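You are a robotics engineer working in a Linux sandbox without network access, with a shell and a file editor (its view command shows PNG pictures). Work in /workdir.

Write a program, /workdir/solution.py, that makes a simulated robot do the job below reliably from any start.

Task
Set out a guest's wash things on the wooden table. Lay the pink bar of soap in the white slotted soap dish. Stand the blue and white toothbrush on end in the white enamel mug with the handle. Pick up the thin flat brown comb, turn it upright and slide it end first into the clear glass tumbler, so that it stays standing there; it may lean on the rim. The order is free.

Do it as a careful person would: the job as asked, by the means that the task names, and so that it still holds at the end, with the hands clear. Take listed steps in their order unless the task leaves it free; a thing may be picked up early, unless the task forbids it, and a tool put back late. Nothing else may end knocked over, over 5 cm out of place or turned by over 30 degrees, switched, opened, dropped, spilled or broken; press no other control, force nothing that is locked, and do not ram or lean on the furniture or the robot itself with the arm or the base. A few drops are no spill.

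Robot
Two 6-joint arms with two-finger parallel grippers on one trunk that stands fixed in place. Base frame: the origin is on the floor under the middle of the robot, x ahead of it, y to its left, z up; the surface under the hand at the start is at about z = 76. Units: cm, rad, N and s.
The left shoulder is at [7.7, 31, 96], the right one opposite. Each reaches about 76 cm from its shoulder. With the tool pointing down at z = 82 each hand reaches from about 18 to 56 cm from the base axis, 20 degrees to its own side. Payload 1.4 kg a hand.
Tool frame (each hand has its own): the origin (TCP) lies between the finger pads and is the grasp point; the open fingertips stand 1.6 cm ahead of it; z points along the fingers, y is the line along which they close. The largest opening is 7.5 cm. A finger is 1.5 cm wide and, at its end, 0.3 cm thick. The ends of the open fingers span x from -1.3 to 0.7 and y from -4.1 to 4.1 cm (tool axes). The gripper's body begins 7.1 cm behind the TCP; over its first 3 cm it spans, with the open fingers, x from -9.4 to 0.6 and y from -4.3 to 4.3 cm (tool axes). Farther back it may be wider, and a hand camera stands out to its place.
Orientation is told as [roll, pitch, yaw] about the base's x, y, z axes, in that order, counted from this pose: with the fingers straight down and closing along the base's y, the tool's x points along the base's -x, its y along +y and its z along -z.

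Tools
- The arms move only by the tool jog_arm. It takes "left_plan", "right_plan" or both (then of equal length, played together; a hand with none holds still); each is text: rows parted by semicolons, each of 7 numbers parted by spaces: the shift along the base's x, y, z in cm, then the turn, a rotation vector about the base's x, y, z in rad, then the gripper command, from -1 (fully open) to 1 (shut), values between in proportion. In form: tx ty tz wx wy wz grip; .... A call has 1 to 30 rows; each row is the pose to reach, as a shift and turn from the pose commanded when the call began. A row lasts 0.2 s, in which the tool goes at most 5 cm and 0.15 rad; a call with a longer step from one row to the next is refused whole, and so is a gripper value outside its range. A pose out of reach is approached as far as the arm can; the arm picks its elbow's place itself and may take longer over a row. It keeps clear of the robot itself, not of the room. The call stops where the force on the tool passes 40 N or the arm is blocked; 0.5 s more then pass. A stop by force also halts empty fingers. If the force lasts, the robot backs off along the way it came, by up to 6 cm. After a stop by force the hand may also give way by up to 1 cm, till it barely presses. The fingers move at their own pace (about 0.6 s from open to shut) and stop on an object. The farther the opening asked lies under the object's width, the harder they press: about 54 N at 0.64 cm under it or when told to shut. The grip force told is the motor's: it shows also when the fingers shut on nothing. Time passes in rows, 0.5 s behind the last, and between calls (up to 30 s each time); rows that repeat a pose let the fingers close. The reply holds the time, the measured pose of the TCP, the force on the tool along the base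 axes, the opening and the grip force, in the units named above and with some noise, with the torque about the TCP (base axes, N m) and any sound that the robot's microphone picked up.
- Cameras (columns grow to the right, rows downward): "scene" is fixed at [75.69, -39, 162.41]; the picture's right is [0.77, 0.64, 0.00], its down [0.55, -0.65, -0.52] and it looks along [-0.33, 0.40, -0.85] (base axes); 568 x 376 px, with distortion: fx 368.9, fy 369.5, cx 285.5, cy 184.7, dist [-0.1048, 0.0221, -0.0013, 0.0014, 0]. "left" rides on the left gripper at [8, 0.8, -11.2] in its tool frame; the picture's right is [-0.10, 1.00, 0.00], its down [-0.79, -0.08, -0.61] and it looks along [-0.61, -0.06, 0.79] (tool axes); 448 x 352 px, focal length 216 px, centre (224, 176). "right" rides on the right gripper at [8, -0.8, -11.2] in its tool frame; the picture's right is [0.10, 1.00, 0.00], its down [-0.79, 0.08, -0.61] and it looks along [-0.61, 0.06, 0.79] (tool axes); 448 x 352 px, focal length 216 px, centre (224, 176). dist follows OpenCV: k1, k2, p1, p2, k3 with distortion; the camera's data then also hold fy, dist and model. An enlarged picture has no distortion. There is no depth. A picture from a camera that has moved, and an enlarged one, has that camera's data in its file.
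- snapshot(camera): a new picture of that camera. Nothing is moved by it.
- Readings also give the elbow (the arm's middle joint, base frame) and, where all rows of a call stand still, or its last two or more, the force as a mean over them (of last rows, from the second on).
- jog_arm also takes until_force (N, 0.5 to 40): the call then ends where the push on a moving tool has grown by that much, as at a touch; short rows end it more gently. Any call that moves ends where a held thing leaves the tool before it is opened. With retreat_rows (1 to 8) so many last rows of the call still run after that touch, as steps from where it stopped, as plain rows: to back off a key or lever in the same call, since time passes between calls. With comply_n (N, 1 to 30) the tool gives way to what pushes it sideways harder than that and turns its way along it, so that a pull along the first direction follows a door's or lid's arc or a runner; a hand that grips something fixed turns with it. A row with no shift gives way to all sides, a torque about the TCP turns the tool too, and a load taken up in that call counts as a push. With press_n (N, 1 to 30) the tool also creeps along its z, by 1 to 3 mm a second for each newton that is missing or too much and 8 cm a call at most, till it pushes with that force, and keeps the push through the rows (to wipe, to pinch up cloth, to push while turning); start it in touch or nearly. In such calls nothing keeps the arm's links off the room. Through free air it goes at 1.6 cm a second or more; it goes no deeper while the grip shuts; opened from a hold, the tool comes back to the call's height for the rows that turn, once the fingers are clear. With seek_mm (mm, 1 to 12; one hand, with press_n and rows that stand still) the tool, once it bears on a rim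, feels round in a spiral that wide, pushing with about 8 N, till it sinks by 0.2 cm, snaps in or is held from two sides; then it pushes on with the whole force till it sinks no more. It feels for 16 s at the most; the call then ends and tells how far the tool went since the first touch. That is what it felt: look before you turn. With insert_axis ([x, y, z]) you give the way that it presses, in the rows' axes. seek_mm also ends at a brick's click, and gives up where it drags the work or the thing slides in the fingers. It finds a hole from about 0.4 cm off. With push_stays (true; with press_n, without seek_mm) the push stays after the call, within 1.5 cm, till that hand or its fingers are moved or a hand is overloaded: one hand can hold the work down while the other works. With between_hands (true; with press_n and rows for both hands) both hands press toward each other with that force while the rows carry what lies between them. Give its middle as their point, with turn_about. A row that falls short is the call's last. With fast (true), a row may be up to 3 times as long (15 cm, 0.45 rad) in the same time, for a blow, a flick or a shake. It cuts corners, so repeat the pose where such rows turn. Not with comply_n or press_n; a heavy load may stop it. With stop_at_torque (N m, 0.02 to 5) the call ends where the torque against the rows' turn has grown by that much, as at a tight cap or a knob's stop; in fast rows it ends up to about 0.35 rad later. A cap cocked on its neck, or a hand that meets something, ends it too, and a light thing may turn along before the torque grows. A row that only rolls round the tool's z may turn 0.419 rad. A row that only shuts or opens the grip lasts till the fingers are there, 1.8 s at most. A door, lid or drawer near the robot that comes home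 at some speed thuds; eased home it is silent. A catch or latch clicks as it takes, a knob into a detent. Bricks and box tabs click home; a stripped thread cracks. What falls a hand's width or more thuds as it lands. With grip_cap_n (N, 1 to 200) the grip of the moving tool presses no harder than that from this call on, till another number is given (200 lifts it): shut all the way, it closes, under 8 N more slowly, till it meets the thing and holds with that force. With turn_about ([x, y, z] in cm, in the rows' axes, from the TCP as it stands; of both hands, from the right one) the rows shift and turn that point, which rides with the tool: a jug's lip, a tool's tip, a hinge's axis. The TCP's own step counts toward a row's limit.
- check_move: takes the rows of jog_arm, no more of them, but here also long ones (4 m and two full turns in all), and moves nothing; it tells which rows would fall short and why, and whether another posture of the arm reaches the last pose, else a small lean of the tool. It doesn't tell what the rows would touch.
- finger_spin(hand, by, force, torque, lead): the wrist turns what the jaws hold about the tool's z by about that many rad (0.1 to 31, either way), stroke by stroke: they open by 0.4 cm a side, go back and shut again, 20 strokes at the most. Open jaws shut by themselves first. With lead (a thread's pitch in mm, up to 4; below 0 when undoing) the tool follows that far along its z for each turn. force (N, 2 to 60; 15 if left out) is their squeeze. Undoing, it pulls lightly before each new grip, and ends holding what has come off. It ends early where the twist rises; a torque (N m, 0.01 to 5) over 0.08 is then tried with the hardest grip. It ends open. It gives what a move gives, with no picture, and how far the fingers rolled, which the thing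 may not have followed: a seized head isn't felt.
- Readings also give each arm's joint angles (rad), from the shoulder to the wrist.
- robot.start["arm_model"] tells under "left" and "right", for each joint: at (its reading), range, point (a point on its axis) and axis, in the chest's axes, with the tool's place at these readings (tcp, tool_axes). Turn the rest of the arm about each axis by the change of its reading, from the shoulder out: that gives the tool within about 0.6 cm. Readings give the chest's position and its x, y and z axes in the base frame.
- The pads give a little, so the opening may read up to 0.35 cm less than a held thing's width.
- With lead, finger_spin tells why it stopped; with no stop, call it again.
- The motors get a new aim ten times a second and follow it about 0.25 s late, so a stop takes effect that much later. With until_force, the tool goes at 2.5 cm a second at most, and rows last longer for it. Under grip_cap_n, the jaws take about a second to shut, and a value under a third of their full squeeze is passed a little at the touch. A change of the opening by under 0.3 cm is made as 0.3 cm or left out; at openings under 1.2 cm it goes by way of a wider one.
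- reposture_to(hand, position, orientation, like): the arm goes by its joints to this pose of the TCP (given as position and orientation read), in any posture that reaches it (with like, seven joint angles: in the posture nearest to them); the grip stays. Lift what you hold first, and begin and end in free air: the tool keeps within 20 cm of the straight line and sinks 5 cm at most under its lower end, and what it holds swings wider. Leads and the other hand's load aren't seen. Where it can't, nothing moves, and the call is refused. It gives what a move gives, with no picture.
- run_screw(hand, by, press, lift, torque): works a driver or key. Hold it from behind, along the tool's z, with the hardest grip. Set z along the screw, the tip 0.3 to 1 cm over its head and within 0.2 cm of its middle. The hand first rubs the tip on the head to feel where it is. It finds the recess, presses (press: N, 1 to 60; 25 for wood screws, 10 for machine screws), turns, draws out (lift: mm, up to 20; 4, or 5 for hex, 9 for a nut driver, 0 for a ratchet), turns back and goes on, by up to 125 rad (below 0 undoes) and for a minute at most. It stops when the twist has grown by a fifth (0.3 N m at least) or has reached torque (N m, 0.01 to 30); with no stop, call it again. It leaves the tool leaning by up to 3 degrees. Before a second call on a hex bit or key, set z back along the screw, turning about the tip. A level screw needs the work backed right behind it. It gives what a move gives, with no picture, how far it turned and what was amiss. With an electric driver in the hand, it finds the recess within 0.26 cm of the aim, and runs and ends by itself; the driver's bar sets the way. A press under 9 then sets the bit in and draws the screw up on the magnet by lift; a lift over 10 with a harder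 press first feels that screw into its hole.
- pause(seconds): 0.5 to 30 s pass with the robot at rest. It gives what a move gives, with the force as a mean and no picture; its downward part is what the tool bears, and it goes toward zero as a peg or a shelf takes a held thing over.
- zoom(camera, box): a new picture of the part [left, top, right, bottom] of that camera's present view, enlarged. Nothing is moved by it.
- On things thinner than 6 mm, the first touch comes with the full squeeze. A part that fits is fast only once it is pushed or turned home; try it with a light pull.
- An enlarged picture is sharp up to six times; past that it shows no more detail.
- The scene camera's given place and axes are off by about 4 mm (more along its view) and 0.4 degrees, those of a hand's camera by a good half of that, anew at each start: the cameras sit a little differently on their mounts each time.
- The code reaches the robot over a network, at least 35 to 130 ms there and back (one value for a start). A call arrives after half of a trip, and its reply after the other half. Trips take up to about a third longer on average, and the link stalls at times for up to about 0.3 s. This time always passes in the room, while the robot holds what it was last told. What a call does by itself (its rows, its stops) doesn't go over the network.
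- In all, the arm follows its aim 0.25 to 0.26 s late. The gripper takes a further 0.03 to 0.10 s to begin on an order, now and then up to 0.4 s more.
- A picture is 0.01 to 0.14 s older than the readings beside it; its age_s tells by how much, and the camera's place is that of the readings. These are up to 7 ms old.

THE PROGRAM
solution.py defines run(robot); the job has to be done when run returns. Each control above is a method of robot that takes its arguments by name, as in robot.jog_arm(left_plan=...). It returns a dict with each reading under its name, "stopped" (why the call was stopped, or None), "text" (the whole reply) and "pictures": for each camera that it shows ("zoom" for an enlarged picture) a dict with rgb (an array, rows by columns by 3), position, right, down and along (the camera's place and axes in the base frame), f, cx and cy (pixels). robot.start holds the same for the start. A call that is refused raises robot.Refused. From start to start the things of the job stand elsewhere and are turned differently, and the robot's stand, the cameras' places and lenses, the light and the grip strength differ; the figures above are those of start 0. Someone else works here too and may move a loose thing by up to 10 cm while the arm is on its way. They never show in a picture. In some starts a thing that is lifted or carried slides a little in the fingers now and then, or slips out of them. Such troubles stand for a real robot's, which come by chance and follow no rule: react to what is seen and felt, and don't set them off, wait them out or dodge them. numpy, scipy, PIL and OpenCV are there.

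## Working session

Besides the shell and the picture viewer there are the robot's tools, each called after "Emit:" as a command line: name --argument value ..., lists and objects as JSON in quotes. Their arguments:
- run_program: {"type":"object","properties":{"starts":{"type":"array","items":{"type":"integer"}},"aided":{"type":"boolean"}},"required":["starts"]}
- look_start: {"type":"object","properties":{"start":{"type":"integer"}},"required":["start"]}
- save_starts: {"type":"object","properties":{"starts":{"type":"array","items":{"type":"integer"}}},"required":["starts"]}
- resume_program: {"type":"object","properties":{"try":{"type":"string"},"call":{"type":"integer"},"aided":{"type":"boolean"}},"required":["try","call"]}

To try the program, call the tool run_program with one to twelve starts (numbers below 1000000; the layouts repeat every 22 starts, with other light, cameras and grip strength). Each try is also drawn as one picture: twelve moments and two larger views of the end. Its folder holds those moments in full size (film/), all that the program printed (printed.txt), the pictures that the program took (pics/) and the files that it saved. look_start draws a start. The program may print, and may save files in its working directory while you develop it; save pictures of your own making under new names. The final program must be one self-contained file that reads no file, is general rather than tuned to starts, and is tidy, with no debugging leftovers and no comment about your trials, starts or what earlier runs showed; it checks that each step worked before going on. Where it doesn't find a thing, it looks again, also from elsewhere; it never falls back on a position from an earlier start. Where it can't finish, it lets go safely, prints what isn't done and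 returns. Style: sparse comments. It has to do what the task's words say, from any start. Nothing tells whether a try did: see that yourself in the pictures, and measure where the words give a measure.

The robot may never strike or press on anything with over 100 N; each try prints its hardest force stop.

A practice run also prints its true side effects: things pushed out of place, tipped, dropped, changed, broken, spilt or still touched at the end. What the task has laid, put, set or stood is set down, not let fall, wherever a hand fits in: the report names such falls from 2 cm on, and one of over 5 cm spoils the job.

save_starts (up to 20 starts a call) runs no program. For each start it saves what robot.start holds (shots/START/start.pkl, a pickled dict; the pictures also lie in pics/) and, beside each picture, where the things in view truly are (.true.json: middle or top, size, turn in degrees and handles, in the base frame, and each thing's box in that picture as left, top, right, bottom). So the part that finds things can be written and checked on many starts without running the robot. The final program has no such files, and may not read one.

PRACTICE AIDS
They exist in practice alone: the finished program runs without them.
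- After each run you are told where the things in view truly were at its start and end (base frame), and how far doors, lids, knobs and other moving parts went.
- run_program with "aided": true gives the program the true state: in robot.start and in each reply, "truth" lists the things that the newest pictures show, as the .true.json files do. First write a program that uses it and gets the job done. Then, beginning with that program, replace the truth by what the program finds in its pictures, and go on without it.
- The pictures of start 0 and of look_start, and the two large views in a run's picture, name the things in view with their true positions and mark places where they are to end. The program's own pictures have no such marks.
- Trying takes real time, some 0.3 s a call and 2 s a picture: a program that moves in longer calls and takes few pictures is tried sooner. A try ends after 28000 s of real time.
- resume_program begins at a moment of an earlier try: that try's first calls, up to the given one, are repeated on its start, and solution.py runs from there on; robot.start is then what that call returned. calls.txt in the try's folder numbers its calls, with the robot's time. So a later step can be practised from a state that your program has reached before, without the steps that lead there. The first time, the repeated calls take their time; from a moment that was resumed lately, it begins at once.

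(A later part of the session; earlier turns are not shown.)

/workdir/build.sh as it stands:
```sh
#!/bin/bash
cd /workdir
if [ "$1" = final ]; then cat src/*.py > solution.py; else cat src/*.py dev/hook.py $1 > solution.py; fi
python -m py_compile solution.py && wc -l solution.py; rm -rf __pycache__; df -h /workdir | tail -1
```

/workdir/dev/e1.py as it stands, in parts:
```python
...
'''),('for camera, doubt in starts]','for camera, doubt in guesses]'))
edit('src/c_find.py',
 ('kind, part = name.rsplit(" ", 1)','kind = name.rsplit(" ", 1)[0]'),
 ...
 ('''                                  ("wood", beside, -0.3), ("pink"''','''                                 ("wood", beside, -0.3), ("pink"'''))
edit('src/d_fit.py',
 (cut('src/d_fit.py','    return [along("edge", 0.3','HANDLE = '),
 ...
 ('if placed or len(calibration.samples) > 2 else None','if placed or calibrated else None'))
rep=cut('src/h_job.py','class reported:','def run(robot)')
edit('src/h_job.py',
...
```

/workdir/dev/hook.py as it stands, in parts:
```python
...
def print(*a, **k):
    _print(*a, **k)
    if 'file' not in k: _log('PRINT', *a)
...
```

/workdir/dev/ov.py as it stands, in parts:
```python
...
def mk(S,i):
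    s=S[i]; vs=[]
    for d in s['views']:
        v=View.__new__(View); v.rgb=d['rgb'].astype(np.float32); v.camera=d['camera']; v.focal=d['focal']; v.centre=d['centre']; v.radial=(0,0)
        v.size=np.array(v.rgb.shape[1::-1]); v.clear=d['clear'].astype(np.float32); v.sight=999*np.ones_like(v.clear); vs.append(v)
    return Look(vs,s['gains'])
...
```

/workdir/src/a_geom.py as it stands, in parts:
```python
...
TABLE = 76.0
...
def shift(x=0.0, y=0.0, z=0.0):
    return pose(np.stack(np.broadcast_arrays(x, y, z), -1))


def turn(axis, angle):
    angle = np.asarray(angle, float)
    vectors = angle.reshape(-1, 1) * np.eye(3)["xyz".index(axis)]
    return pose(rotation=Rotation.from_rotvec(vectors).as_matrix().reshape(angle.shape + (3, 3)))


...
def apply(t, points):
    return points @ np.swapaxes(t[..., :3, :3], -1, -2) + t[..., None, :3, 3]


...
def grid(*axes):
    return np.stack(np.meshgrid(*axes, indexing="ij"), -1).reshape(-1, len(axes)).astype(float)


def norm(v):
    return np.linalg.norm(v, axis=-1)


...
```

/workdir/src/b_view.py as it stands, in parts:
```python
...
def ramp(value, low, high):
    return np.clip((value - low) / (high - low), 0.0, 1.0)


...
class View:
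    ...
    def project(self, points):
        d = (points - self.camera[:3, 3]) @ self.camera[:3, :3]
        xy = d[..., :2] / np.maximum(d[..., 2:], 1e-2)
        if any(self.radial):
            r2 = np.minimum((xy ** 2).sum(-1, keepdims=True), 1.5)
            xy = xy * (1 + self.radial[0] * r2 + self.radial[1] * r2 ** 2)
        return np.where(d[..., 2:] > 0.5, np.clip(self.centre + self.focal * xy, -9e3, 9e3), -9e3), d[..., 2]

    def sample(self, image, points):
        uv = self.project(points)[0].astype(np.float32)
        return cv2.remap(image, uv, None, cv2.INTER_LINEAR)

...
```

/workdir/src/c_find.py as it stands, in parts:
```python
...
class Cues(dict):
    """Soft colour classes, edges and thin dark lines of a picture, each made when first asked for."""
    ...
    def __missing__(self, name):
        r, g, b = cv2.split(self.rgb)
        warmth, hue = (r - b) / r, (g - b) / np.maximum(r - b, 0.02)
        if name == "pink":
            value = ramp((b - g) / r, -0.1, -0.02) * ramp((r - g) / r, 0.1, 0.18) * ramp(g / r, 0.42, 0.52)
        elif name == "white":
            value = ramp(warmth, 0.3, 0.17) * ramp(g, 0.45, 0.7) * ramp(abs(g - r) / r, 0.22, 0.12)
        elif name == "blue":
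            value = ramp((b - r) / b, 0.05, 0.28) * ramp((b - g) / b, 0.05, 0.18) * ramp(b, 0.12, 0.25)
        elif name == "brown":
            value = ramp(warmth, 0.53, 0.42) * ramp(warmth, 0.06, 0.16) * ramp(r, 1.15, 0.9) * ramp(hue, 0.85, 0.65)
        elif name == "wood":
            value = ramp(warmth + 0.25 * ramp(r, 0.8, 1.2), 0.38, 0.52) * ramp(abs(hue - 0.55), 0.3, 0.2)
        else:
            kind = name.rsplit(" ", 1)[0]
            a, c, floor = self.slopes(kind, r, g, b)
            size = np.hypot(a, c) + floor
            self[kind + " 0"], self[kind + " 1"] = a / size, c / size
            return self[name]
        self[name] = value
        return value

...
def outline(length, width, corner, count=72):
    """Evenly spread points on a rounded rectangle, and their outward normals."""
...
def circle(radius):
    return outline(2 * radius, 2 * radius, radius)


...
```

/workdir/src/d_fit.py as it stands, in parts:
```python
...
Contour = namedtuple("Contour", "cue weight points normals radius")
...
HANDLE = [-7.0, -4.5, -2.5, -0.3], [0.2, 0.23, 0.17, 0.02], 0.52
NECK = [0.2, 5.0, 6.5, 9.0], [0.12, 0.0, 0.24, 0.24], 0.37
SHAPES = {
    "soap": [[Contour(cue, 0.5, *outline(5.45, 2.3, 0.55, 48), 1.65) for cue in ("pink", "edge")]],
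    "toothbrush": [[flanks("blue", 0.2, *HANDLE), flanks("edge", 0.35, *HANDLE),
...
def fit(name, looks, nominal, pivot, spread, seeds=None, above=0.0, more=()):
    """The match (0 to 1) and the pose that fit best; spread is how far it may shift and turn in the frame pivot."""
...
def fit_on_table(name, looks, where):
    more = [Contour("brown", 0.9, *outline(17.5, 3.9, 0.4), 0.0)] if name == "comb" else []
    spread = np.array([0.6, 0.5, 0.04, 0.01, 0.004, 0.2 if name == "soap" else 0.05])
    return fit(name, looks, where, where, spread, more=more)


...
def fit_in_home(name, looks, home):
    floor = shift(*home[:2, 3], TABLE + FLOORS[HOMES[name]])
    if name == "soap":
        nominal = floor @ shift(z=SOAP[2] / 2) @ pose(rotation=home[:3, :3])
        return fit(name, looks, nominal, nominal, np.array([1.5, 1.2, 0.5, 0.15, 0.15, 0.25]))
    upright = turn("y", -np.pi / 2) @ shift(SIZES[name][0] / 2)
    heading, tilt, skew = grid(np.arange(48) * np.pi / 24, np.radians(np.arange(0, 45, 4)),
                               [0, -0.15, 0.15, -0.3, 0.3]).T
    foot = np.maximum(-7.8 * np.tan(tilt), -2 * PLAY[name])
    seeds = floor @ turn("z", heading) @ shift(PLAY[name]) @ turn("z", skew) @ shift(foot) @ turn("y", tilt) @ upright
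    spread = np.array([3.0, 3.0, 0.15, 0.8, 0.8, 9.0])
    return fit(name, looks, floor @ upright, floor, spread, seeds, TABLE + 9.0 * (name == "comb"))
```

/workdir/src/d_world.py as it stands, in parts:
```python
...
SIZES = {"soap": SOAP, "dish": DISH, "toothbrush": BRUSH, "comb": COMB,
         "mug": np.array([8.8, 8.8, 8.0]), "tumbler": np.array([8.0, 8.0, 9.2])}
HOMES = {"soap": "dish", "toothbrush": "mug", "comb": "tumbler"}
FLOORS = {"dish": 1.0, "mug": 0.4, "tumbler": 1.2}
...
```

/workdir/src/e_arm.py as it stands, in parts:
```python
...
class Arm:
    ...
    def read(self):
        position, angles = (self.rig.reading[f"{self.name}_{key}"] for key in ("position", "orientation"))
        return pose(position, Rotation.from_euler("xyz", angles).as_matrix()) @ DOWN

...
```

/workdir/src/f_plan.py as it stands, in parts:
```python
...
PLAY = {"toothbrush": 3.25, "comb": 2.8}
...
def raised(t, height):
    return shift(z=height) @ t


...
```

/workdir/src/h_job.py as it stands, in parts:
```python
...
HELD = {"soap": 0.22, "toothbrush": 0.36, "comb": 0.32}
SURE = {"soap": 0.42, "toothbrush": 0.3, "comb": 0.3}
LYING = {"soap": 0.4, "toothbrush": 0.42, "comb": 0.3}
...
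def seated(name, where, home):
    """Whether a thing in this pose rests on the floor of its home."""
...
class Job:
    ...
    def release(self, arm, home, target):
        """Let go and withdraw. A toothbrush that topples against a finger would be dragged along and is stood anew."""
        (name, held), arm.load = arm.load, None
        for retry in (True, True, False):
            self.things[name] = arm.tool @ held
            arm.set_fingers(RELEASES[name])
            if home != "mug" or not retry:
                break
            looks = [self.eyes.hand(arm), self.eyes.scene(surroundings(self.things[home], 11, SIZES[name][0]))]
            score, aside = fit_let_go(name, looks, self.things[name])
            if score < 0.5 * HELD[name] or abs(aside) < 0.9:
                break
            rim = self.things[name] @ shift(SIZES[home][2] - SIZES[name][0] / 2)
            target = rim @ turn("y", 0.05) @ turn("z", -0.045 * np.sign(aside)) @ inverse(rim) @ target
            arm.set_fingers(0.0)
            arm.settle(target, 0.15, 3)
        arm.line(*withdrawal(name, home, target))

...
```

Emit:
run_program --starts '[200,203,205,209,211,212,215,217,220]'

```text
start 200: the program ran to its end; ended at 128 s after 60 calls; force stops 0; side effects: none; picture: runs/034_start200/film.png
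truly, at the start (base frame, cm): bar of soap middle [43.4, 6.9, 77.5], turned -95.0 degrees; soap dish top [54.7, -1.6, 77.0], turned 116.0 degrees; toothbrush middle [27.0, -37.2, 76.8], turned -53.0 degrees; comb middle [32.7, -4.2, 76.2], turned 107.0 degrees; tumbler top [28.3, -19.3, 77.2], turned -98.0 degrees; tumbler middle [28.3, -19.3, 80.6], turned -98.0 degrees; sponge middle [50.0, 37.0, 77.6]; nail brush middle [48.0, 49.0, 77.7], turned -15.0 degrees; enamel mug middle [52.2, -35.9, 80.0], turned 142.0 degrees; wipes pack flap middle [37.7, -55.3, 79.7], turned to -0.0 degrees (shut 0.0, open 176.0); wipes pack middle [37.7, -55.3, 77.8], turned -170.0 degrees; wet wipe middle [37.8, -55.8, 78.3], its own corners [[45.8, -49.2, 78.3], [28.0, -52.2, 78.3], [28.7, -55.9, 78.4], [46.4, -52.9, 78.4]], 66% lying open; waste tub middle [63.0, 55.0, 81.3], turned -90.0 degrees; soap dish middle [54.7, -1.6, 77.2], turned 116.0 degrees
truly, at the end (base frame, cm): bar of soap middle [43.4, 6.9, 77.5], turned -95.0 degrees; soap dish top [54.7, -1.6, 77.0], turned 116.0 degrees; toothbrush middle [27.0, -37.2, 76.8], turned -53.0 degrees; comb middle [32.7, -4.2, 76.2], turned 107.0 degrees; wipes pack flap middle [37.7, -55.3, 79.7], turned to -0.0 degrees (shut 0.0, open 176.0); wet wipe middle [37.8, -55.8, 78.3], its own corners [[45.8, -49.2, 78.3], [28.0, -52.2, 78.3], [28.7, -55.9, 78.4], [46.4, -52.9, 78.4]], 66% lying open; wipes pack middle [37.7, -55.3, 77.8], turned -170.0 degrees; tumbler middle [28.3, -19.3, 80.6], turned -98.0 degrees
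truly, parts that move: wipes pack flap turns from 0 (shut) to 176 (open) degrees: -0 at the start, -0 to -0 on the way, -0 at the end; shampoo bottle lid turns from 0 (shut) to 150 (open) degrees: -0 at the start, -0 to -0 on the way, -0 at the end; body wash bottle lid turns from 0 (shut) to 150 (open) degrees: -0 at the start, -0 to -0 on the way, -0 at the end

start 203: the program ran to its end; ended at 132 s after 62 calls; force stops 0; side effects: none; picture: runs/034_start203/film.png
truly, at the start (base frame, cm): bar of soap middle [52.4, 23.5, 77.5], turned -154.0 degrees; soap dish top [56.8, 4.3, 77.0], turned -131.0 degrees; toothbrush middle [30.3, -32.0, 76.8], turned 143.0 degrees; comb middle [24.3, 3.6, 76.2], turned 68.0 degrees; tumbler middle [37.2, -9.4, 80.6], turned 51.0 degrees; sponge middle [50.0, 42.0, 77.6]; nail brush middle [48.0, 54.0, 77.7], turned -15.0 degrees; enamel mug middle [53.6, -19.4, 80.0], turned -94.0 degrees; soap dish middle [56.8, 4.3, 77.2], turned -131.0 degrees; wipes pack flap middle [37.7, -50.3, 79.7], turned to -0.0 degrees (shut 0.0, open 176.0); wipes pack middle [37.7, -50.4, 77.8], turned -170.0 degrees; wet wipe middle [37.8, -50.8, 78.3], its own corners [[45.8, -44.2, 78.3], [28.0, -47.2, 78.3], [28.7, -50.9, 78.4], [46.4, -47.9, 78.4]], 66% lying open
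truly, at the end (base frame, cm): bar of soap middle [52.4, 23.5, 77.5], turned -154.0 degrees; soap dish top [56.8, 4.3, 77.0], turned -131.0 degrees; toothbrush middle [30.3, -32.0, 76.8], turned 143.0 degrees; comb middle [24.3, 3.6, 76.2], turned 68.0 degrees; wipes pack flap middle [37.7, -50.3, 79.7], turned to -0.0 degrees (shut 0.0, open 176.0); wet wipe middle [37.8, -50.8, 78.3], its own corners [[45.8, -44.2, 78.3], [28.0, -47.2, 78.3], [28.7, -50.9, 78.4], [46.4, -47.9, 78.4]], 66% lying open; wipes pack middle [37.7, -50.4, 77.8], turned -170.0 degrees
truly, parts that move: wipes pack flap turns from 0 (shut) to 176 (open) degrees: -0 at the start, -0 to -0 on the way, -0 at the end; shampoo bottle lid turns from 0 (shut) to 150 (open) degrees: -0 at the start, -0 to -0 on the way, -0 at the end

start 205: the program ran to its end; ended at 131 s after 62 calls; force stops 0; side effects: none; picture: runs/034_start205/film.png
truly, at the start (base frame, cm): bar of soap middle [41.6, 27.0, 77.5], turned -90.0 degrees; soap dish top [56.8, 9.1, 77.0], turned -4.0 degrees; toothbrush middle [42.9, -20.2, 76.8], turned 6.0 degrees; mug top [60.2, -13.8, 76.4], turned 77.0 degrees; comb middle [32.0, 14.6, 76.2], turned 92.0 degrees; tumbler top [37.6, 0.3, 77.2], turned -92.0 degrees; tumbler middle [37.6, 0.3, 80.6], turned -92.0 degrees; soap dish middle [56.8, 9.1, 77.2], turned -4.0 degrees; enamel mug middle [60.5, -12.4, 80.0], turned 77.0 degrees; wipes pack flap middle [52.7, -45.3, 79.7], turned to -0.0 degrees (shut 0.0, open 176.0)
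truly, at the end (base frame, cm): bar of soap middle [41.6, 27.0, 77.5], turned -90.0 degrees; soap dish top [56.8, 9.1, 77.0], turned -4.0 degrees; toothbrush middle [42.9, -20.2, 76.8], turned 6.0 degrees; mug top [60.2, -13.8, 76.4], turned 77.0 degrees; comb middle [32.0, 14.6, 76.2], turned 92.0 degrees
truly, parts that move: wipes pack flap turns from 0 (shut) to 176 (open) degrees: -0 at the start, -0 to -0 on the way, -0 at the end; shampoo bottle lid turns from 0 (shut) to 150 (open) degrees: -0 at the start, -0 to -0 on the way, -0 at the end

start 209: the program ran to its end; ended at 131 s after 60 calls; force stops 0; side effects: none; picture: runs/034_start209/film.png
truly, at the start (base frame, cm): bar of soap middle [41.5, 26.8, 77.5], turned 112.0 degrees; soap dish top [49.0, 12.5, 77.0], turned 180.0 degrees; toothbrush middle [21.9, -25.1, 76.8], turned 111.0 degrees; mug top [40.0, -13.1, 76.4], turned 65.0 degrees; comb middle [25.4, 12.5, 76.2], turned 29.0 degrees; wipes pack flap middle [37.7, -50.3, 79.7], turned to -0.0 degrees (shut 0.0, open 176.0); wipes pack middle [37.7, -50.3, 77.8], turned -170.0 degrees; wet wipe middle [37.8, -50.8, 78.3], its own corners [[45.8, -44.2, 78.3], [28.0, -47.2, 78.3], [28.7, -50.9, 78.4], [46.4, -47.9, 78.4]], 66% lying open; enamel mug middle [40.6, -11.7, 80.0], turned 65.0 degrees; tumbler middle [19.9, -7.3, 80.6], turned -93.0 degrees; sponge middle [50.0, 42.0, 77.6]; soap dish middle [49.0, 12.5, 77.2], turned 180.0 degrees; nail brush middle [48.0, 54.0, 77.7], turned -15.0 degrees
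truly, at the end (base frame, cm): bar of soap middle [41.5, 26.8, 77.5], turned 112.0 degrees; soap dish top [49.0, 12.5, 77.0], turned 180.0 degrees; toothbrush middle [21.9, -25.1, 76.8], turned 111.0 degrees; mug top [40.0, -13.1, 76.4], turned 65.0 degrees; comb middle [25.4, 12.5, 76.2], turned 29.0 degrees; wipes pack flap middle [37.7, -50.3, 79.7], turned to -0.0 degrees (shut 0.0, open 176.0); wet wipe middle [37.8, -50.8, 78.3], its own corners [[45.8, -44.2, 78.3], [28.0, -47.2, 78.3], [28.7, -50.9, 78.4], [46.4, -47.9, 78.4]], 66% lying open; wipes pack middle [37.7, -50.3, 77.8], turned -170.0 degrees
truly, parts that move: wipes pack flap turns from 0 (shut) to 176 (open) degrees: -0 at the start, -0 to -0 on the way, -0 at the end; shampoo bottle lid turns from 0 (shut) to 150 (open) degrees: -0 at the start, -0 to -0 on the way, -0 at the end

start 211: the program ran to its end; ended at 134 s after 60 calls; force stops 0; side effects: none; picture: runs/034_start211/film.png
truly, at the start (base frame, cm): bar of soap middle [43.4, 16.7, 77.5], turned 162.0 degrees; soap dish top [58.0, 17.9, 77.0], turned 76.0 degrees; toothbrush middle [31.1, -13.4, 76.8], turned -15.0 degrees; mug top [61.7, -11.1, 76.4], turned -35.0 degrees; comb middle [27.2, 19.4, 76.2], turned 157.0 degrees; tumbler top [35.2, 1.4, 77.2], turned 71.0 degrees; tumbler middle [35.2, 1.4, 80.6], turned 71.0 degrees; enamel mug middle [62.9, -12.0, 80.0], turned -35.0 degrees; soap dish middle [58.0, 17.9, 77.2], turned 76.0 degrees; sponge middle [50.0, 47.0, 77.6]; wipes pack flap middle [37.7, -45.3, 79.7], turned to -0.0 degrees (shut 0.0, open 176.0); wipes pack middle [37.7, -45.4, 77.8], turned -170.0 degrees; wet wipe middle [37.8, -45.8, 78.3], its own corners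 [[45.8, -39.2, 78.3], [28.0, -42.2, 78.3], [28.7, -45.9, 78.4], [46.4, -42.9, 78.4]], 66% lying open
truly, at the end (base frame, cm): bar of soap middle [43.4, 16.7, 77.5], turned 162.0 degrees; soap dish top [58.0, 17.9, 77.0], turned 76.0 degrees; toothbrush middle [31.1, -13.4, 76.8], turned -15.0 degrees; mug top [61.7, -11.1, 76.4], turned -35.0 degrees; comb middle [27.2, 19.4, 76.2], turned 157.0 degrees; tumbler top [35.2, 1.4, 77.2], turned 71.0 degrees; wipes pack flap middle [37.7, -45.3, 79.7], turned to -0.0 degrees (shut 0.0, open 176.0); wet wipe middle [37.8, -45.8, 78.3], its own corners [[45.8, -39.2, 78.3], [28.0, -42.2, 78.3], [28.7, -45.9, 78.4], [46.4, -42.9, 78.4]], 66% lying open; wipes pack middle [37.7, -45.4, 77.8], turned -170.0 degrees
truly, parts that move: wipes pack flap turns from 0 (shut) to 176 (open) degrees: -0 at the start, -0 to -0 on the way, -0 at the end; shampoo bottle lid turns from 0 (shut) to 150 (open) degrees: -0 at the start, -0 to -0 on the way, -0 at the end

start 212: the program ran to its end; ended at 133 s after 60 calls; force stops 0; side effects: none; picture: runs/034_start212/film.png
truly, at the start (base frame, cm): bar of soap middle [51.4, 21.3, 77.5], turned -60.0 degrees; soap dish top [62.7, 1.5, 77.0], turned -49.0 degrees; toothbrush middle [39.7, -25.1, 76.8], turned -101.0 degrees; mug top [59.4, -18.8, 76.4], turned 113.0 degrees; comb middle [27.9, 12.8, 76.2], turned 136.0 degrees; tumbler top [25.4, -9.2, 77.2], turned -106.0 degrees; tumbler middle [25.4, -9.2, 80.6], turned -106.0 degrees; nail brush middle [53.0, 49.0, 77.7], turned -15.0 degrees; sponge middle [55.0, 37.0, 77.6]; enamel mug middle [58.8, -17.4, 80.0], turned 113.0 degrees; soap dish middle [62.7, 1.5, 77.2], turned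 -49.0 degrees
truly, at the end (base frame, cm): bar of soap middle [51.4, 21.3, 77.5], turned -60.0 degrees; soap dish top [62.7, 1.5, 77.0], turned -49.0 degrees; toothbrush middle [39.7, -25.1, 76.8], turned -101.0 degrees; mug top [59.4, -18.8, 76.4], turned 113.0 degrees; comb middle [27.9, 12.8, 76.2], turned 136.0 degrees; wipes pack flap middle [42.7, -55.3, 79.7], turned to -0.0 degrees (shut 0.0, open 176.0); wet wipe middle [42.8, -55.8, 78.3], its own corners [[50.8, -49.2, 78.3], [33.0, -52.2, 78.3], [33.7, -55.9, 78.4], [51.4, -52.9, 78.4]], 66% lying open; wipes pack middle [42.7, -55.4, 77.8], turned -170.0 degrees
truly, parts that move: wipes pack flap turns from 0 (shut) to 176 (open) degrees: -0 at the start, -0 to -0 on the way, -0 at the end; shampoo bottle lid turns from 0 (shut) to 150 (open) degrees: -0 at the start, -0 to -0 on the way, -0 at the end

start 215: the program ran to its end; ended at 134 s after 62 calls; force stops 0; side effects: none; picture: runs/034_start215/film.png
truly, at the start (base frame, cm): bar of soap middle [51.4, 15.6, 77.5], turned -15.0 degrees; soap dish top [68.5, 7.4, 77.0], turned -33.0 degrees; toothbrush middle [32.9, -17.0, 76.8], turned 172.0 degrees; mug top [52.3, -7.2, 76.4], turned 105.0 degrees; comb middle [33.2, 16.2, 76.2], turned 72.0 degrees; tumbler middle [38.9, -8.5, 80.6], turned 83.0 degrees; enamel mug middle [51.9, -5.8, 80.0], turned 105.0 degrees; nail brush middle [58.0, 54.0, 77.7], turned -15.0 degrees; sponge middle [60.0, 42.0, 77.6]
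truly, at the end (base frame, cm): bar of soap middle [51.4, 15.6, 77.5], turned -15.0 degrees; soap dish top [68.5, 7.4, 77.0], turned -33.0 degrees; toothbrush middle [32.9, -17.0, 76.8], turned 172.0 degrees; mug top [52.3, -7.2, 76.4], turned 105.0 degrees; comb middle [33.2, 16.2, 76.2], turned 72.0 degrees
truly, parts that move: wipes pack flap turns from 0 (shut) to 176 (open) degrees: -0 at the start, -0 to -0 on the way, -0 at the end; shampoo bottle lid turns from 0 (shut) to 150 (open) degrees: -0 at the start, -0 to -0 on the way, -0 at the end

start 217: the program ran to its end; ended at 134 s after 62 calls; force stops 0; side effects: none; picture: runs/034_start217/film.png
truly, at the start (base frame, cm): bar of soap middle [57.3, 23.2, 77.5], turned -148.0 degrees; soap dish top [51.2, -11.6, 77.0], turned -90.0 degrees; toothbrush middle [39.4, -30.5, 76.8], turned -135.0 degrees; comb middle [34.8, 18.1, 76.2], turned 61.0 degrees; tumbler top [28.8, -13.4, 77.2], turned -54.0 degrees; tumbler middle [28.8, -13.4, 80.6], turned -54.0 degrees; soap dish middle [51.2, -11.6, 77.2], turned -90.0 degrees; nail brush middle [53.0, 54.0, 77.7], turned -15.0 degrees; sponge middle [55.0, 42.0, 77.6]; wipes pack flap middle [42.7, -50.3, 79.7], turned to -0.0 degrees (shut 0.0, open 176.0); wipes pack middle [42.7, -50.4, 77.8], turned -170.0 degrees; wet wipe middle [42.8, -50.8, 78.3], its own corners [[50.8, -44.2, 78.3], [33.0, -47.2, 78.3], [33.7, -50.9, 78.4], [51.4, -47.9, 78.4]], 66% lying open; enamel mug middle [65.4, -16.6, 80.0], turned -60.0 degrees
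truly, at the end (base frame, cm): bar of soap middle [57.3, 23.2, 77.5], turned -148.0 degrees; soap dish top [51.2, -11.6, 77.0], turned -90.0 degrees; toothbrush middle [39.4, -30.5, 76.8], turned -135.0 degrees; comb middle [34.8, 18.1, 76.2], turned 61.0 degrees; wipes pack flap middle [42.7, -50.3, 79.7], turned to -0.0 degrees (shut 0.0, open 176.0); wet wipe middle [42.8, -50.8, 78.3], its own corners [[50.8, -44.2, 78.3], [33.0, -47.2, 78.3], [33.7, -50.9, 78.4], [51.4, -47.9, 78.4]], 66% lying open; wipes pack middle [42.7, -50.4, 77.8], turned -170.0 degrees
truly, parts that move: wipes pack flap turns from 0 (shut) to 176 (open) degrees: -0 at the start, -0 to -0 on the way, -0 at the end; shampoo bottle lid turns from 0 (shut) to 150 (open) degrees: -0 at the start, -0 to -0 on the way, -0 at the end

start 220: the program ran to its end; ended at 137 s after 62 calls; force stops 0; side effects: none; picture: runs/034_start220/film.png
truly, at the start (base frame, cm): bar of soap middle [58.4, 22.8, 77.5], turned -79.0 degrees; soap dish top [61.2, 0.7, 77.0], turned -6.0 degrees; toothbrush middle [39.5, -26.6, 76.8], turned -84.0 degrees; mug top [58.5, -27.4, 76.4], turned -179.0 degrees; comb middle [34.1, 13.7, 76.2], turned 7.0 degrees; tumbler middle [35.6, -2.4, 80.6], turned -108.0 degrees; nail brush middle [53.0, 54.0, 77.7], turned -15.0 degrees; sponge middle [55.0, 42.0, 77.6]; enamel mug middle [57.0, -27.4, 80.0], turned -179.0 degrees; wipes pack flap middle [42.7, -50.3, 79.7], turned to -0.0 degrees (shut 0.0, open 176.0); wipes pack middle [42.7, -50.4, 77.8], turned -170.0 degrees; wet wipe middle [42.8, -50.8, 78.3], its own corners [[50.8, -44.2, 78.3], [33.0, -47.2, 78.3], [33.7, -50.9, 78.4], [51.4, -47.9, 78.4]], 66% lying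 open; soap dish middle [61.2, 0.7, 77.2], turned -6.0 degrees
truly, at the end (base frame, cm): bar of soap middle [58.4, 22.8, 77.5], turned -79.0 degrees; soap dish top [61.2, 0.7, 77.0], turned -6.0 degrees; toothbrush middle [39.5, -26.6, 76.8], turned -84.0 degrees; mug top [58.5, -27.4, 76.4], turned -179.0 degrees; comb middle [34.1, 13.7, 76.2], turned 7.0 degrees; wipes pack flap middle [42.7, -50.3, 79.7], turned to -0.0 degrees (shut 0.0, open 176.0); wet wipe middle [42.8, -50.8, 78.3], its own corners [[50.8, -44.2, 78.3], [33.0, -47.2, 78.3], [33.7, -50.9, 78.4], [51.4, -47.9, 78.4]], 66% lying open; wipes pack middle [42.7, -50.4, 77.8], turned -170.0 degrees
truly, parts that move: wipes pack flap turns from 0 (shut) to 176 (open) degrees: -0 at the start, -0 to -0 on the way, -0 at the end; shampoo bottle lid turns from 0 (shut) to 150 (open) degrees: -0 at the start, -0 to -0 on the way, -0 at the end
```

```bash
cd /workdir && for n in comb toothbrush soap; do echo $n $(grep -h "^fit_in_home $n" runs/034_*/log.txt | awk '{printf "%s%s ", $3, ($6=="True"?"":"x")}'); done; for n in toothbrush soap; do echo POS $n $(grep -h "^fit_in_home $n" runs/033_*/log.txt runs/027_*/log.txt | awk '{printf "%s%s ", $3, ($6=="True"?"":"x")}'); done
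```

```text
comb 0.21 0.19 0.21 0.19 0.21 0.28x 0.17 0.19 0.16 0.20 0.16 0.18 0.21 0.17 0.20 0.19 0.15 0.18
toothbrush 0.16 0.16 0.12 0.09 0.12 0.13 0.12 0.14 0.11 0.11 0.11 0.11 0.12 0.12 0.14x 0.19 0.14 0.16x
soap 0.21 0.17 0.24 0.27 0.21 0.21 0.21 0.21 0.26x 0.17 0.23 0.26x 0.23x 0.23x 0.22 0.19 0.27 0.28
POS toothbrush 0.33 0.48 0.37 0.56 0.44 0.35 0.42 0.39 0.37 0.36 0.40 0.37 0.40 0.29 0.55 0.35 0.33 0.49 0.36 0.48 0.42 0.42
POS soap 0.66 0.55 0.56 0.65 0.62 0.51 0.55 0.34 0.50 0.65 0.61 0.66 0.56 0.58 0.69 0.63 0.61 0.63 0.61 0.64 0.61 0.53 0.65
```

```bash
cd /workdir && cat > dev/t22.py <<'EOF'
import sys,glob,re,pickle
sys.path.insert(0,'/workdir/dev')
from ov import *
cases=[]
for run in sorted(glob.glob('runs/034_*')+glob.glob('runs/033_*')+glob.glob('runs/027_*')+glob.glob('runs/02[3-6]_*')+glob.glob('runs/01[5-9]_*')+glob.glob('runs/02[0-2]_*')):
    try: L=open(run+'/log.txt').read().splitlines(); S=pickle.load(open(run+'/shots.pkl','rb'))
    except Exception: continue
    sc=hd=None
    for l in L:
        m=re.match(r'(scene|hand) \[(\d+)\]',l)
        if m:
            if m[1]=='scene': sc=int(m[2])
            else: hd=int(m[2])
        if l.startswith('fit_in_home comb') and ' n2 ' in l:
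            k=min(max(sc,hd)+1,len(S)-1)
            home=S[k]['things']['tumbler']
            cases.append(dict(run=run,idx=(sc,hd),old=float(l.split()[2]),pos='034_' not in run,home=home,S=[S[sc],S[hd]]))
print(len(cases),sum(c['pos'] for c in cases))
pickle.dump(cases,open('dev/cases20.pkl','wb'))
def crop(look,home,img,size=150):
    v=look.views[0]
    c=v.project(raised(home,6)[:3,3][None])[0][0]; d=norm(v.camera[:3,3]-home[:3,3]); r=int(13*v.focal[0]/d)
    k=size/(2*r); M=np.array([[k,0,size/2-k*c[0]],[0,k,size/2-k*c[1]]]); return cv2.warpAffine(img,M,(size,size))
rows=[]
sel=[c for c in cases if c['pos'] and c['old']<0.27][::2][:5]+[c for c in cases if not c['pos']][::6][:3]
cols=[]
for c in sel:
    col=[]
    for i in (0,1):
        look=mk(c['S'],i); v=look.views[0]; cu=Cues(v.rgb*look.gains)
        r,g,b=cv2.split(cu.rgb); hue=(g-b)/np.maximum(r-b,0.02)
        col+=[crop(look,c['home'],v.rgb[...,::-1].astype(np.uint8)),crop(look,c['home'],np.dstack([cu['brown']*255]*3).astype(np.uint8)),crop(look,c['home'],cv2.applyColorMap((ramp(hue,0.1,0.8)*255).astype(np.uint8),cv2.COLORMAP_JET))]
    cols.append(np.vstack(col))
cv2.imwrite('dev/m.png',np.hstack(cols))
EOF
python dev/t22.py
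```

```text
134 116
```

View /workdir/dev/m.png

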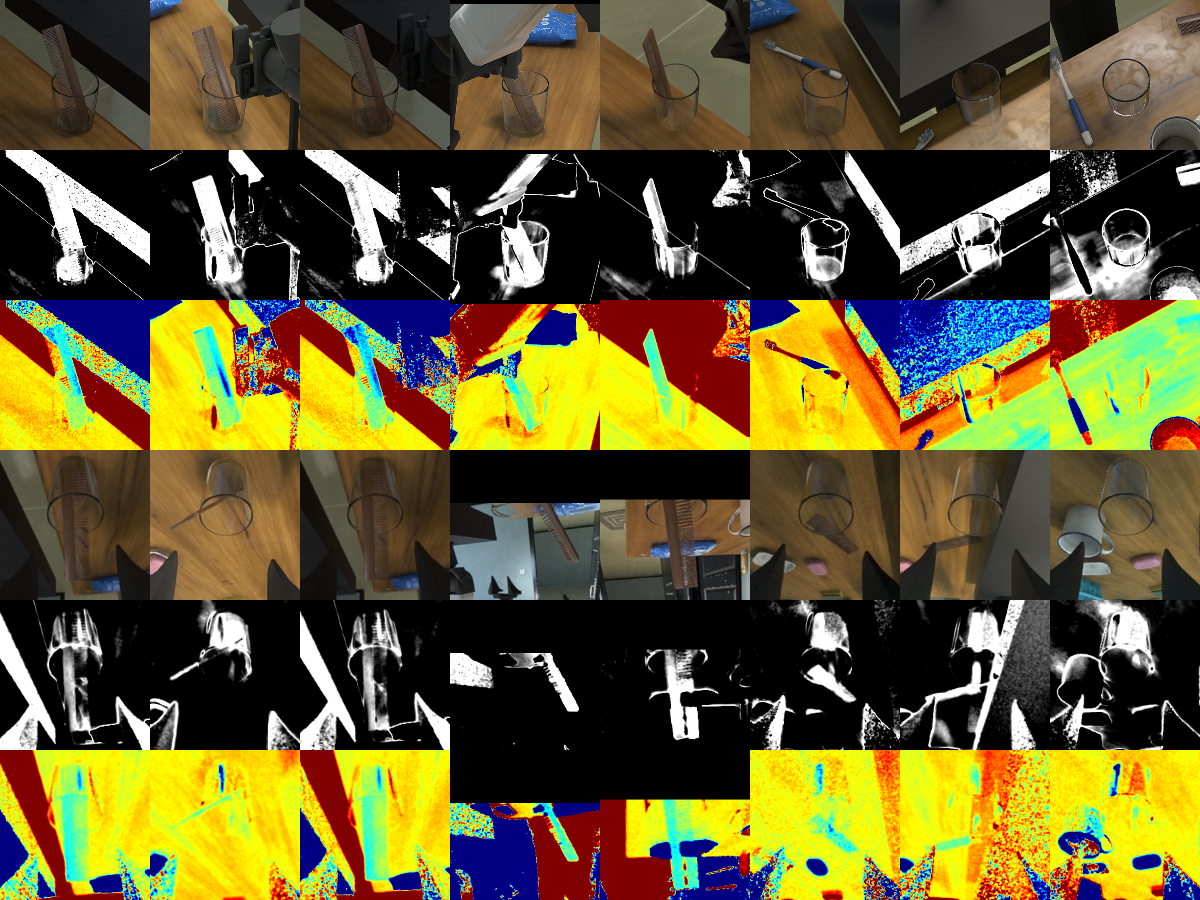

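```bash
cd /workdir && cat > dev/t23.py <<'EOF'
import sys,pickle,time
sys.path.insert(0,'/workdir/dev')
import ov
from ov import *
cv2.setNumThreads(1)
cases=pickle.load(open('dev/cases20.pkl','rb'))
name='comb'
_miss=Cues.__missing__
def miss(self,n):
    if n!='ruddy': return _miss(self,n)
    r,g,b=cv2.split(self.rgb); warmth,hue=(r-b)/r,(g-b)/np.maximum(r-b,0.02)
    self[n]=ramp(hue,0.55,0.4)*ramp(hue,-0.1,0.1)*ramp(warmth,0.12,0.25)
    return self[n]
Cues.__missing__=miss
def mk2(S,i):
    l=mk(S,i); v=l.views[0]
    if S[i]['kind']=='scene': v.sight=np.where(v.clear>0,999,1).astype(np.float32)
    return l
def region(looks,P):
    inner=apply(P,grid(np.linspace(-8,8,17),[-1.2,0,1.2],[0])); tot=wt=0; out=[]
    for l in looks:
        v=l.views[0]; c=Cues(v.rgb*l.gains)['ruddy']
        ray=P[:3,3]-v.camera[:3,3]; ray/=norm(ray); side=np.cross(ray,P[:3,0]); side/=norm(side)
        half=2*abs(side@P[:3,1])
        axis=apply(P,grid(np.linspace(-8,8,17),[0],[0]))
        outer=np.r_[axis+side*(half+1),axis-side*(half+1)]
        m=[(v.sample(c*v.clear,p[None]).sum(),v.sample(v.clear,p[None]).sum()) for p in (inner,outer)]
        w=m[0][1]/len(inner)*min(half+0.2,1.5); val=m[0][0]/(m[0][1]+1e-3)-m[1][0]/(m[1][1]+1e-3)
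        tot+=w*val; wt+=w
    return tot/(wt+0.05)
def variant(looks,home,above,w):
    floor = shift(*home[:2, 3], TABLE + FLOORS[HOMES[name]])
    upright = turn("y", -np.pi / 2) @ shift(SIZES[name][0] / 2)
    heading, tilt, skew = grid(np.arange(48) * np.pi / 24, np.radians(np.arange(0, 45, 4)), [0, -0.15, 0.15, -0.3, 0.3]).T
    foot = np.maximum(-7.8 * np.tan(tilt), -2 * PLAY[name])
    seeds = floor @ turn("z", heading) @ shift(PLAY[name]) @ turn("z", skew) @ shift(foot) @ turn("y", tilt) @ upright
    spread = np.array([3.0, 3.0, 0.15, 0.8, 0.8, 9.0])
    more=[Contour("ruddy", w, *outline(17.5, 3.9, 0.4), 0.0)] if w else []
    s,P=fit(name, looks, floor @ upright, floor, spread, seeds, TABLE + above,more)
    return s,region(looks,P),seated(name,P,home),P
if __name__=='__main__':
    V=[(9,0),(9,2.0),(0,2.0),(0,6.0)]
    out=[]
    for k,c in list(enumerate(cases))[int(sys.argv[1])::2]:
        looks=[mk2(c['S'],0),mk2(c['S'],1)]
        out.append((k,c['pos'],[variant(looks,c['home'],*v) for v in V]))
    pickle.dump(out,open('dev/o%s.pkl'%sys.argv[1],'wb'))
EOF
cat > dev/t24.py <<'EOF'
import pickle,numpy as np
o=sorted(pickle.load(open('dev/o0.pkl','rb'))+pickle.load(open('dev/o1.pkl','rb')),key=lambda x:x[0])
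for j in range(len(o[0][2])):
    for m,lab in ((0,'score'),(1,'region')):
        P=np.sort([x[2][j][m] for x in o if x[1]]); N=np.sort([x[2][j][m] for x in o if not x[1]])
        print(j,lab,'neg top',N[-5:].round(2),'pos low',P[:14].round(2),'med %.2f'%np.median(P))
    print('  unseated pos',[x[0] for x in o if x[1] and not x[2][j][2]])
EOF
(OMP_NUM_THREADS=1 timeout 560 python dev/t23.py 0 &  OMP_NUM_THREADS=1 timeout 560 python dev/t23.py 1; wait); python dev/t24.py
```

```text
0 score neg top [0.21 0.21 0.21 0.21 0.28] pos low [0.19 0.19 0.19 0.19 0.2  0.21 0.21 0.22 0.22 0.23 0.23 0.23 0.23 0.23] med 0.33
0 region neg top [0.04 0.05 0.06 0.07 0.2 ] pos low [-0.14 -0.1  -0.02 -0.02 -0.01  0.04  0.09  0.1   0.11  0.13  0.22  0.23
  0.24  0.26] med 0.49
  unseated pos [53, 54, 55, 56]
1 score neg top [0.13 0.13 0.16 0.22 0.26] pos low [0.17 0.22 0.23 0.24 0.24 0.24 0.25 0.26 0.26 0.26 0.27 0.27 0.27 0.27] med 0.39
1 region neg top [0.09 0.1  0.16 0.2  0.21] pos low [-0.01  0.03  0.1   0.1   0.18  0.18  0.18  0.19  0.21  0.22  0.23  0.27
  0.27  0.27] med 0.50
  unseated pos [54, 56, 63, 64]
2 score neg top [0.12 0.13 0.14 0.19 0.21] pos low [0.1  0.12 0.17 0.18 0.18 0.2  0.2  0.2  0.21 0.21 0.21 0.21 0.22 0.22] med 0.35
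2 region neg top [0.08 0.09 0.09 0.17 0.24] pos low [0.01 0.03 0.1  0.1  0.18 0.19 0.21 0.22 0.23 0.23 0.23 0.27 0.28 0.32] med 0.49
  unseated pos [54, 56, 64]
3 score neg top [0.14 0.14 0.19 0.19 0.2 ] pos low [0.09 0.12 0.17 0.18 0.19 0.19 0.2  0.2  0.2  0.21 0.22 0.23 0.23 0.23] med 0.36
3 region neg top [0.15 0.2  0.2  0.21 0.25] pos low [0.03 0.12 0.18 0.2  0.21 0.21 0.21 0.21 0.23 0.26 0.27 0.27 0.3  0.31] med 0.50
  unseated pos [55]
```

```bash
cd /workdir && cat > dev/t25.py <<'EOF'
import sys; sys.path.insert(0,'/workdir/dev')
from t23 import *
o=sorted(pickle.load(open('dev/o0.pkl','rb'))+pickle.load(open('dev/o1.pkl','rb')),key=lambda x:x[0])
j=int(sys.argv[1])
bad=sorted([x for x in o if x[1]],key=lambda x:x[2][j][0]-(not x[2][j][2]))[:9]+sorted([x for x in o if not x[1]],key=lambda x:-x[2][j][0])[:3]
tiles=[]
for x in bad:
    c=cases[x[0]]; P=x[2][j][3]; t=[]
    for i in (0,1):
        v=mk(c['S'],i).views[0]; home=c['home']; size=200
        cc=v.project(raised(home,6)[:3,3][None])[0][0]; d=norm(v.camera[:3,3]-home[:3,3]); r=int(13*v.focal[0]/d)
        k=size/(2*r); M=np.array([[k,0,size/2-k*cc[0]],[0,k,size/2-k*cc[1]]]); im=cv2.warpAffine(np.clip(v.rgb[...,::-1]*1.3,0,255).astype(np.uint8),M,(size,size))
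        for p in v.project(apply(P,np.array([[-8.75,-2,0],[8.75,-2,0],[8.75,2,0],[-8.75,2,0]])))[0]@M[:,:2].T+M[:,2]: cv2.circle(im,tuple(int(q) for q in p),2,(0,255,0),-1)
        t.append(im)
    im=np.hstack(t); cv2.putText(im,'%d %s %s %.2f %.2f %d'%(x[0],c['run'][5:].replace('_start',':'),'P' if x[1] else 'N',*x[2][j][:3]),(2,14),0,0.5,(255,255,0),1); tiles.append(im)
cv2.imwrite('dev/m.png',np.vstack([np.hstack(tiles[i:i+3]) for i in range(0,12,3)]))
EOF
python dev/t25.py 1
```

```text
(no output)
```

View /workdir/dev/m.png

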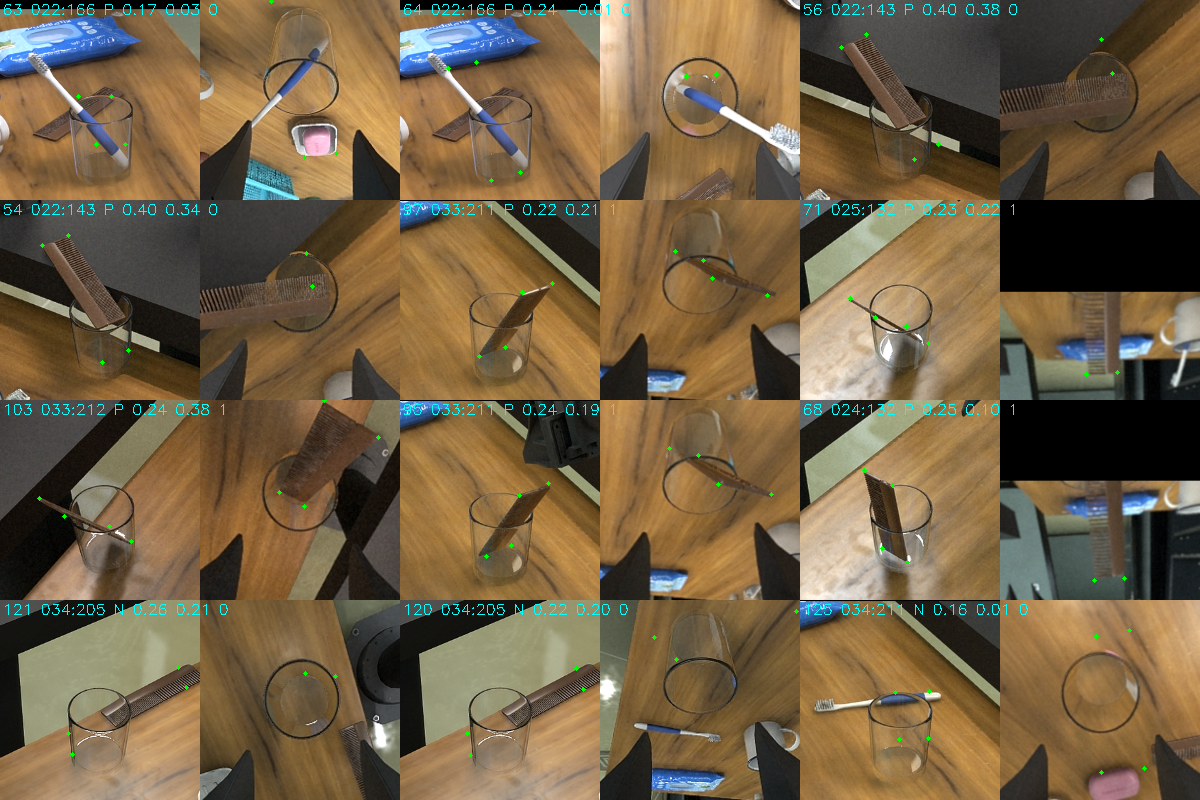

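```bash
cd /workdir && cp -r src dev/src_bak6 && python - <<'EOF'
import pickle,numpy as np
o=sorted(pickle.load(open('dev/o0.pkl','rb'))+pickle.load(open('dev/o1.pkl','rb')),key=lambda x:x[0])
print('neg',[(round(float(x[2][1][0]),2),int(x[2][1][2])) for x in o if not x[1]])
print('pos seated',np.sort([x[2][1][0] for x in o if x[1] and x[2][1][2]])[:30].round(2))
def sub(f,a,b):
    s=open(f).read(); assert s.count(a)==1,(f,a); open(f,'w').write(s.replace(a,b))
sub('src/c_find.py','''        elif name == "wood":
''','''        elif name == "ruddy":
            value = ramp(hue, 0.55, 0.4) * ramp(hue, -0.1, 0.1) * ramp(warmth, 0.12, 0.25)
        elif name == "wood":
''')
sub('src/d_fit.py','''NECK = [0.2, 5.0, 6.5, 9.0], [0.12, 0.0, 0.24, 0.24], 0.37
''','''NECK = [0.2, 5.0, 6.5, 9.0], [0.12, 0.0, 0.24, 0.24], 0.37
COMB_OUTLINE = *outline(17.5, 3.9, 0.4), 0.0
''')
sub('src/d_fit.py','Contour("brown", 0.9, *outline(17.5, 3.9, 0.4), 0.0)','Contour("brown", 0.9, *COMB_OUTLINE)')
sub('src/d_fit.py','''    return fit(name, looks, floor @ upright, floor, spread, seeds, TABLE + 9.0 * (name == "comb"))
''','''    above, more = (TABLE + 9.0, [Contour("ruddy", 2.0, *COMB_OUTLINE)]) if name == "comb" else (TABLE, [])
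    return fit(name, looks, floor @ upright, floor, spread, seeds, above, more)
''')
sub('src/h_job.py','SURE = {"soap": 0.42, "toothbrush": 0.3, "comb": 0.3}','SURE = {"soap": 0.42, "toothbrush": 0.3, "comb": 0.25}')
sub('src/h_job.py','if score < 0.5 * HELD[name] or abs(aside) < 0.9','if score < 0.3 * HELD[name] or abs(aside) < 0.9')
EOF
./build.sh; cat dev/sm.py | head -30
```

```text
neg [(0.1, 1), (0.11, 1), (0.12, 1), (0.09, 1), (0.22, 0), (0.26, 0), (0.12, 1), (0.13, 1), (0.1, 1), (0.16, 0), (0.13, 1), (0.13, 1), (0.13, 1), (0.12, 1), (0.1, 1), (0.1, 1), (0.13, 0), (0.09, 1)]
pos seated [0.22 0.23 0.24 0.24 0.25 0.26 0.26 0.26 0.27 0.27 0.27 0.27 0.27 0.28
 0.28 0.28 0.29 0.29 0.29 0.29 0.3  0.3  0.3  0.31 0.31 0.31 0.32 0.32
 0.32 0.32]
1860 solution.py
/dev/vda        252G  8.5G   73G  11% /
import sys,re,glob
# one-line-per-event summary of runs: only what is unusual
for r in sys.argv[1:]:
    L=open(r+'/log.txt').read().splitlines(); o=[]; last=''
    for l in L:
        l=re.sub(r' +',' ',l)
        m=re.match(r'(fit_in_hand|fit_in_home|fit_on_table|fit) (\w+) ([-\d.]+)',l)
        if l.startswith('plan'):
            p=l.split(); o.append('\n   %s %s'%(p[2][:4],'NONE' if p[3]=='NONE' else p[3]+p[4][0]+('>table' if 'None' in l else '')))
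        elif m:
            k={'fit_in_hand':'H','fit_in_home':'C','fit_on_table':'T','fit':'R'}[m[1]]; s=k+m[3][-2:]
            if k=='H':
                d=[float(v) for v in re.search(r'd=\[(.*?)\]',l)[1].split()]
                if max(map(abs,d[:3]))>0.8 or abs(d[4])>6: s+='(%.1f,%.1f,%.0f°)'%(d[0],d[2],d[4])
            if k=='C':
                t=re.search(r'tilt (\d+) \| true \(\[.*\], (\d+)',l); s+=('' if 'True' in l else 'x')+('(%s/%s)'%t.groups() if t and m[2]!='soap' else '')
            o.append(s)
        elif l.startswith('PRINT') and ' is in the ' not in l: o.append('«%s»'%re.sub(r'the (left|right) arm was stopped: stopped in|; the commanded.*|Trouble: ','',l[6:]))
        elif l.startswith('fit_let_go'): o.append('L%s(%s)'%(l.split()[2][-2:],l.split()[4]))
        elif l.startswith('watch'): o.append('w')
        elif '!!' in l: o.append('!reach')
        elif 'Error' in l or l.startswith('route'): o.append(l)
    print(r[5:],' '.join(o))
```

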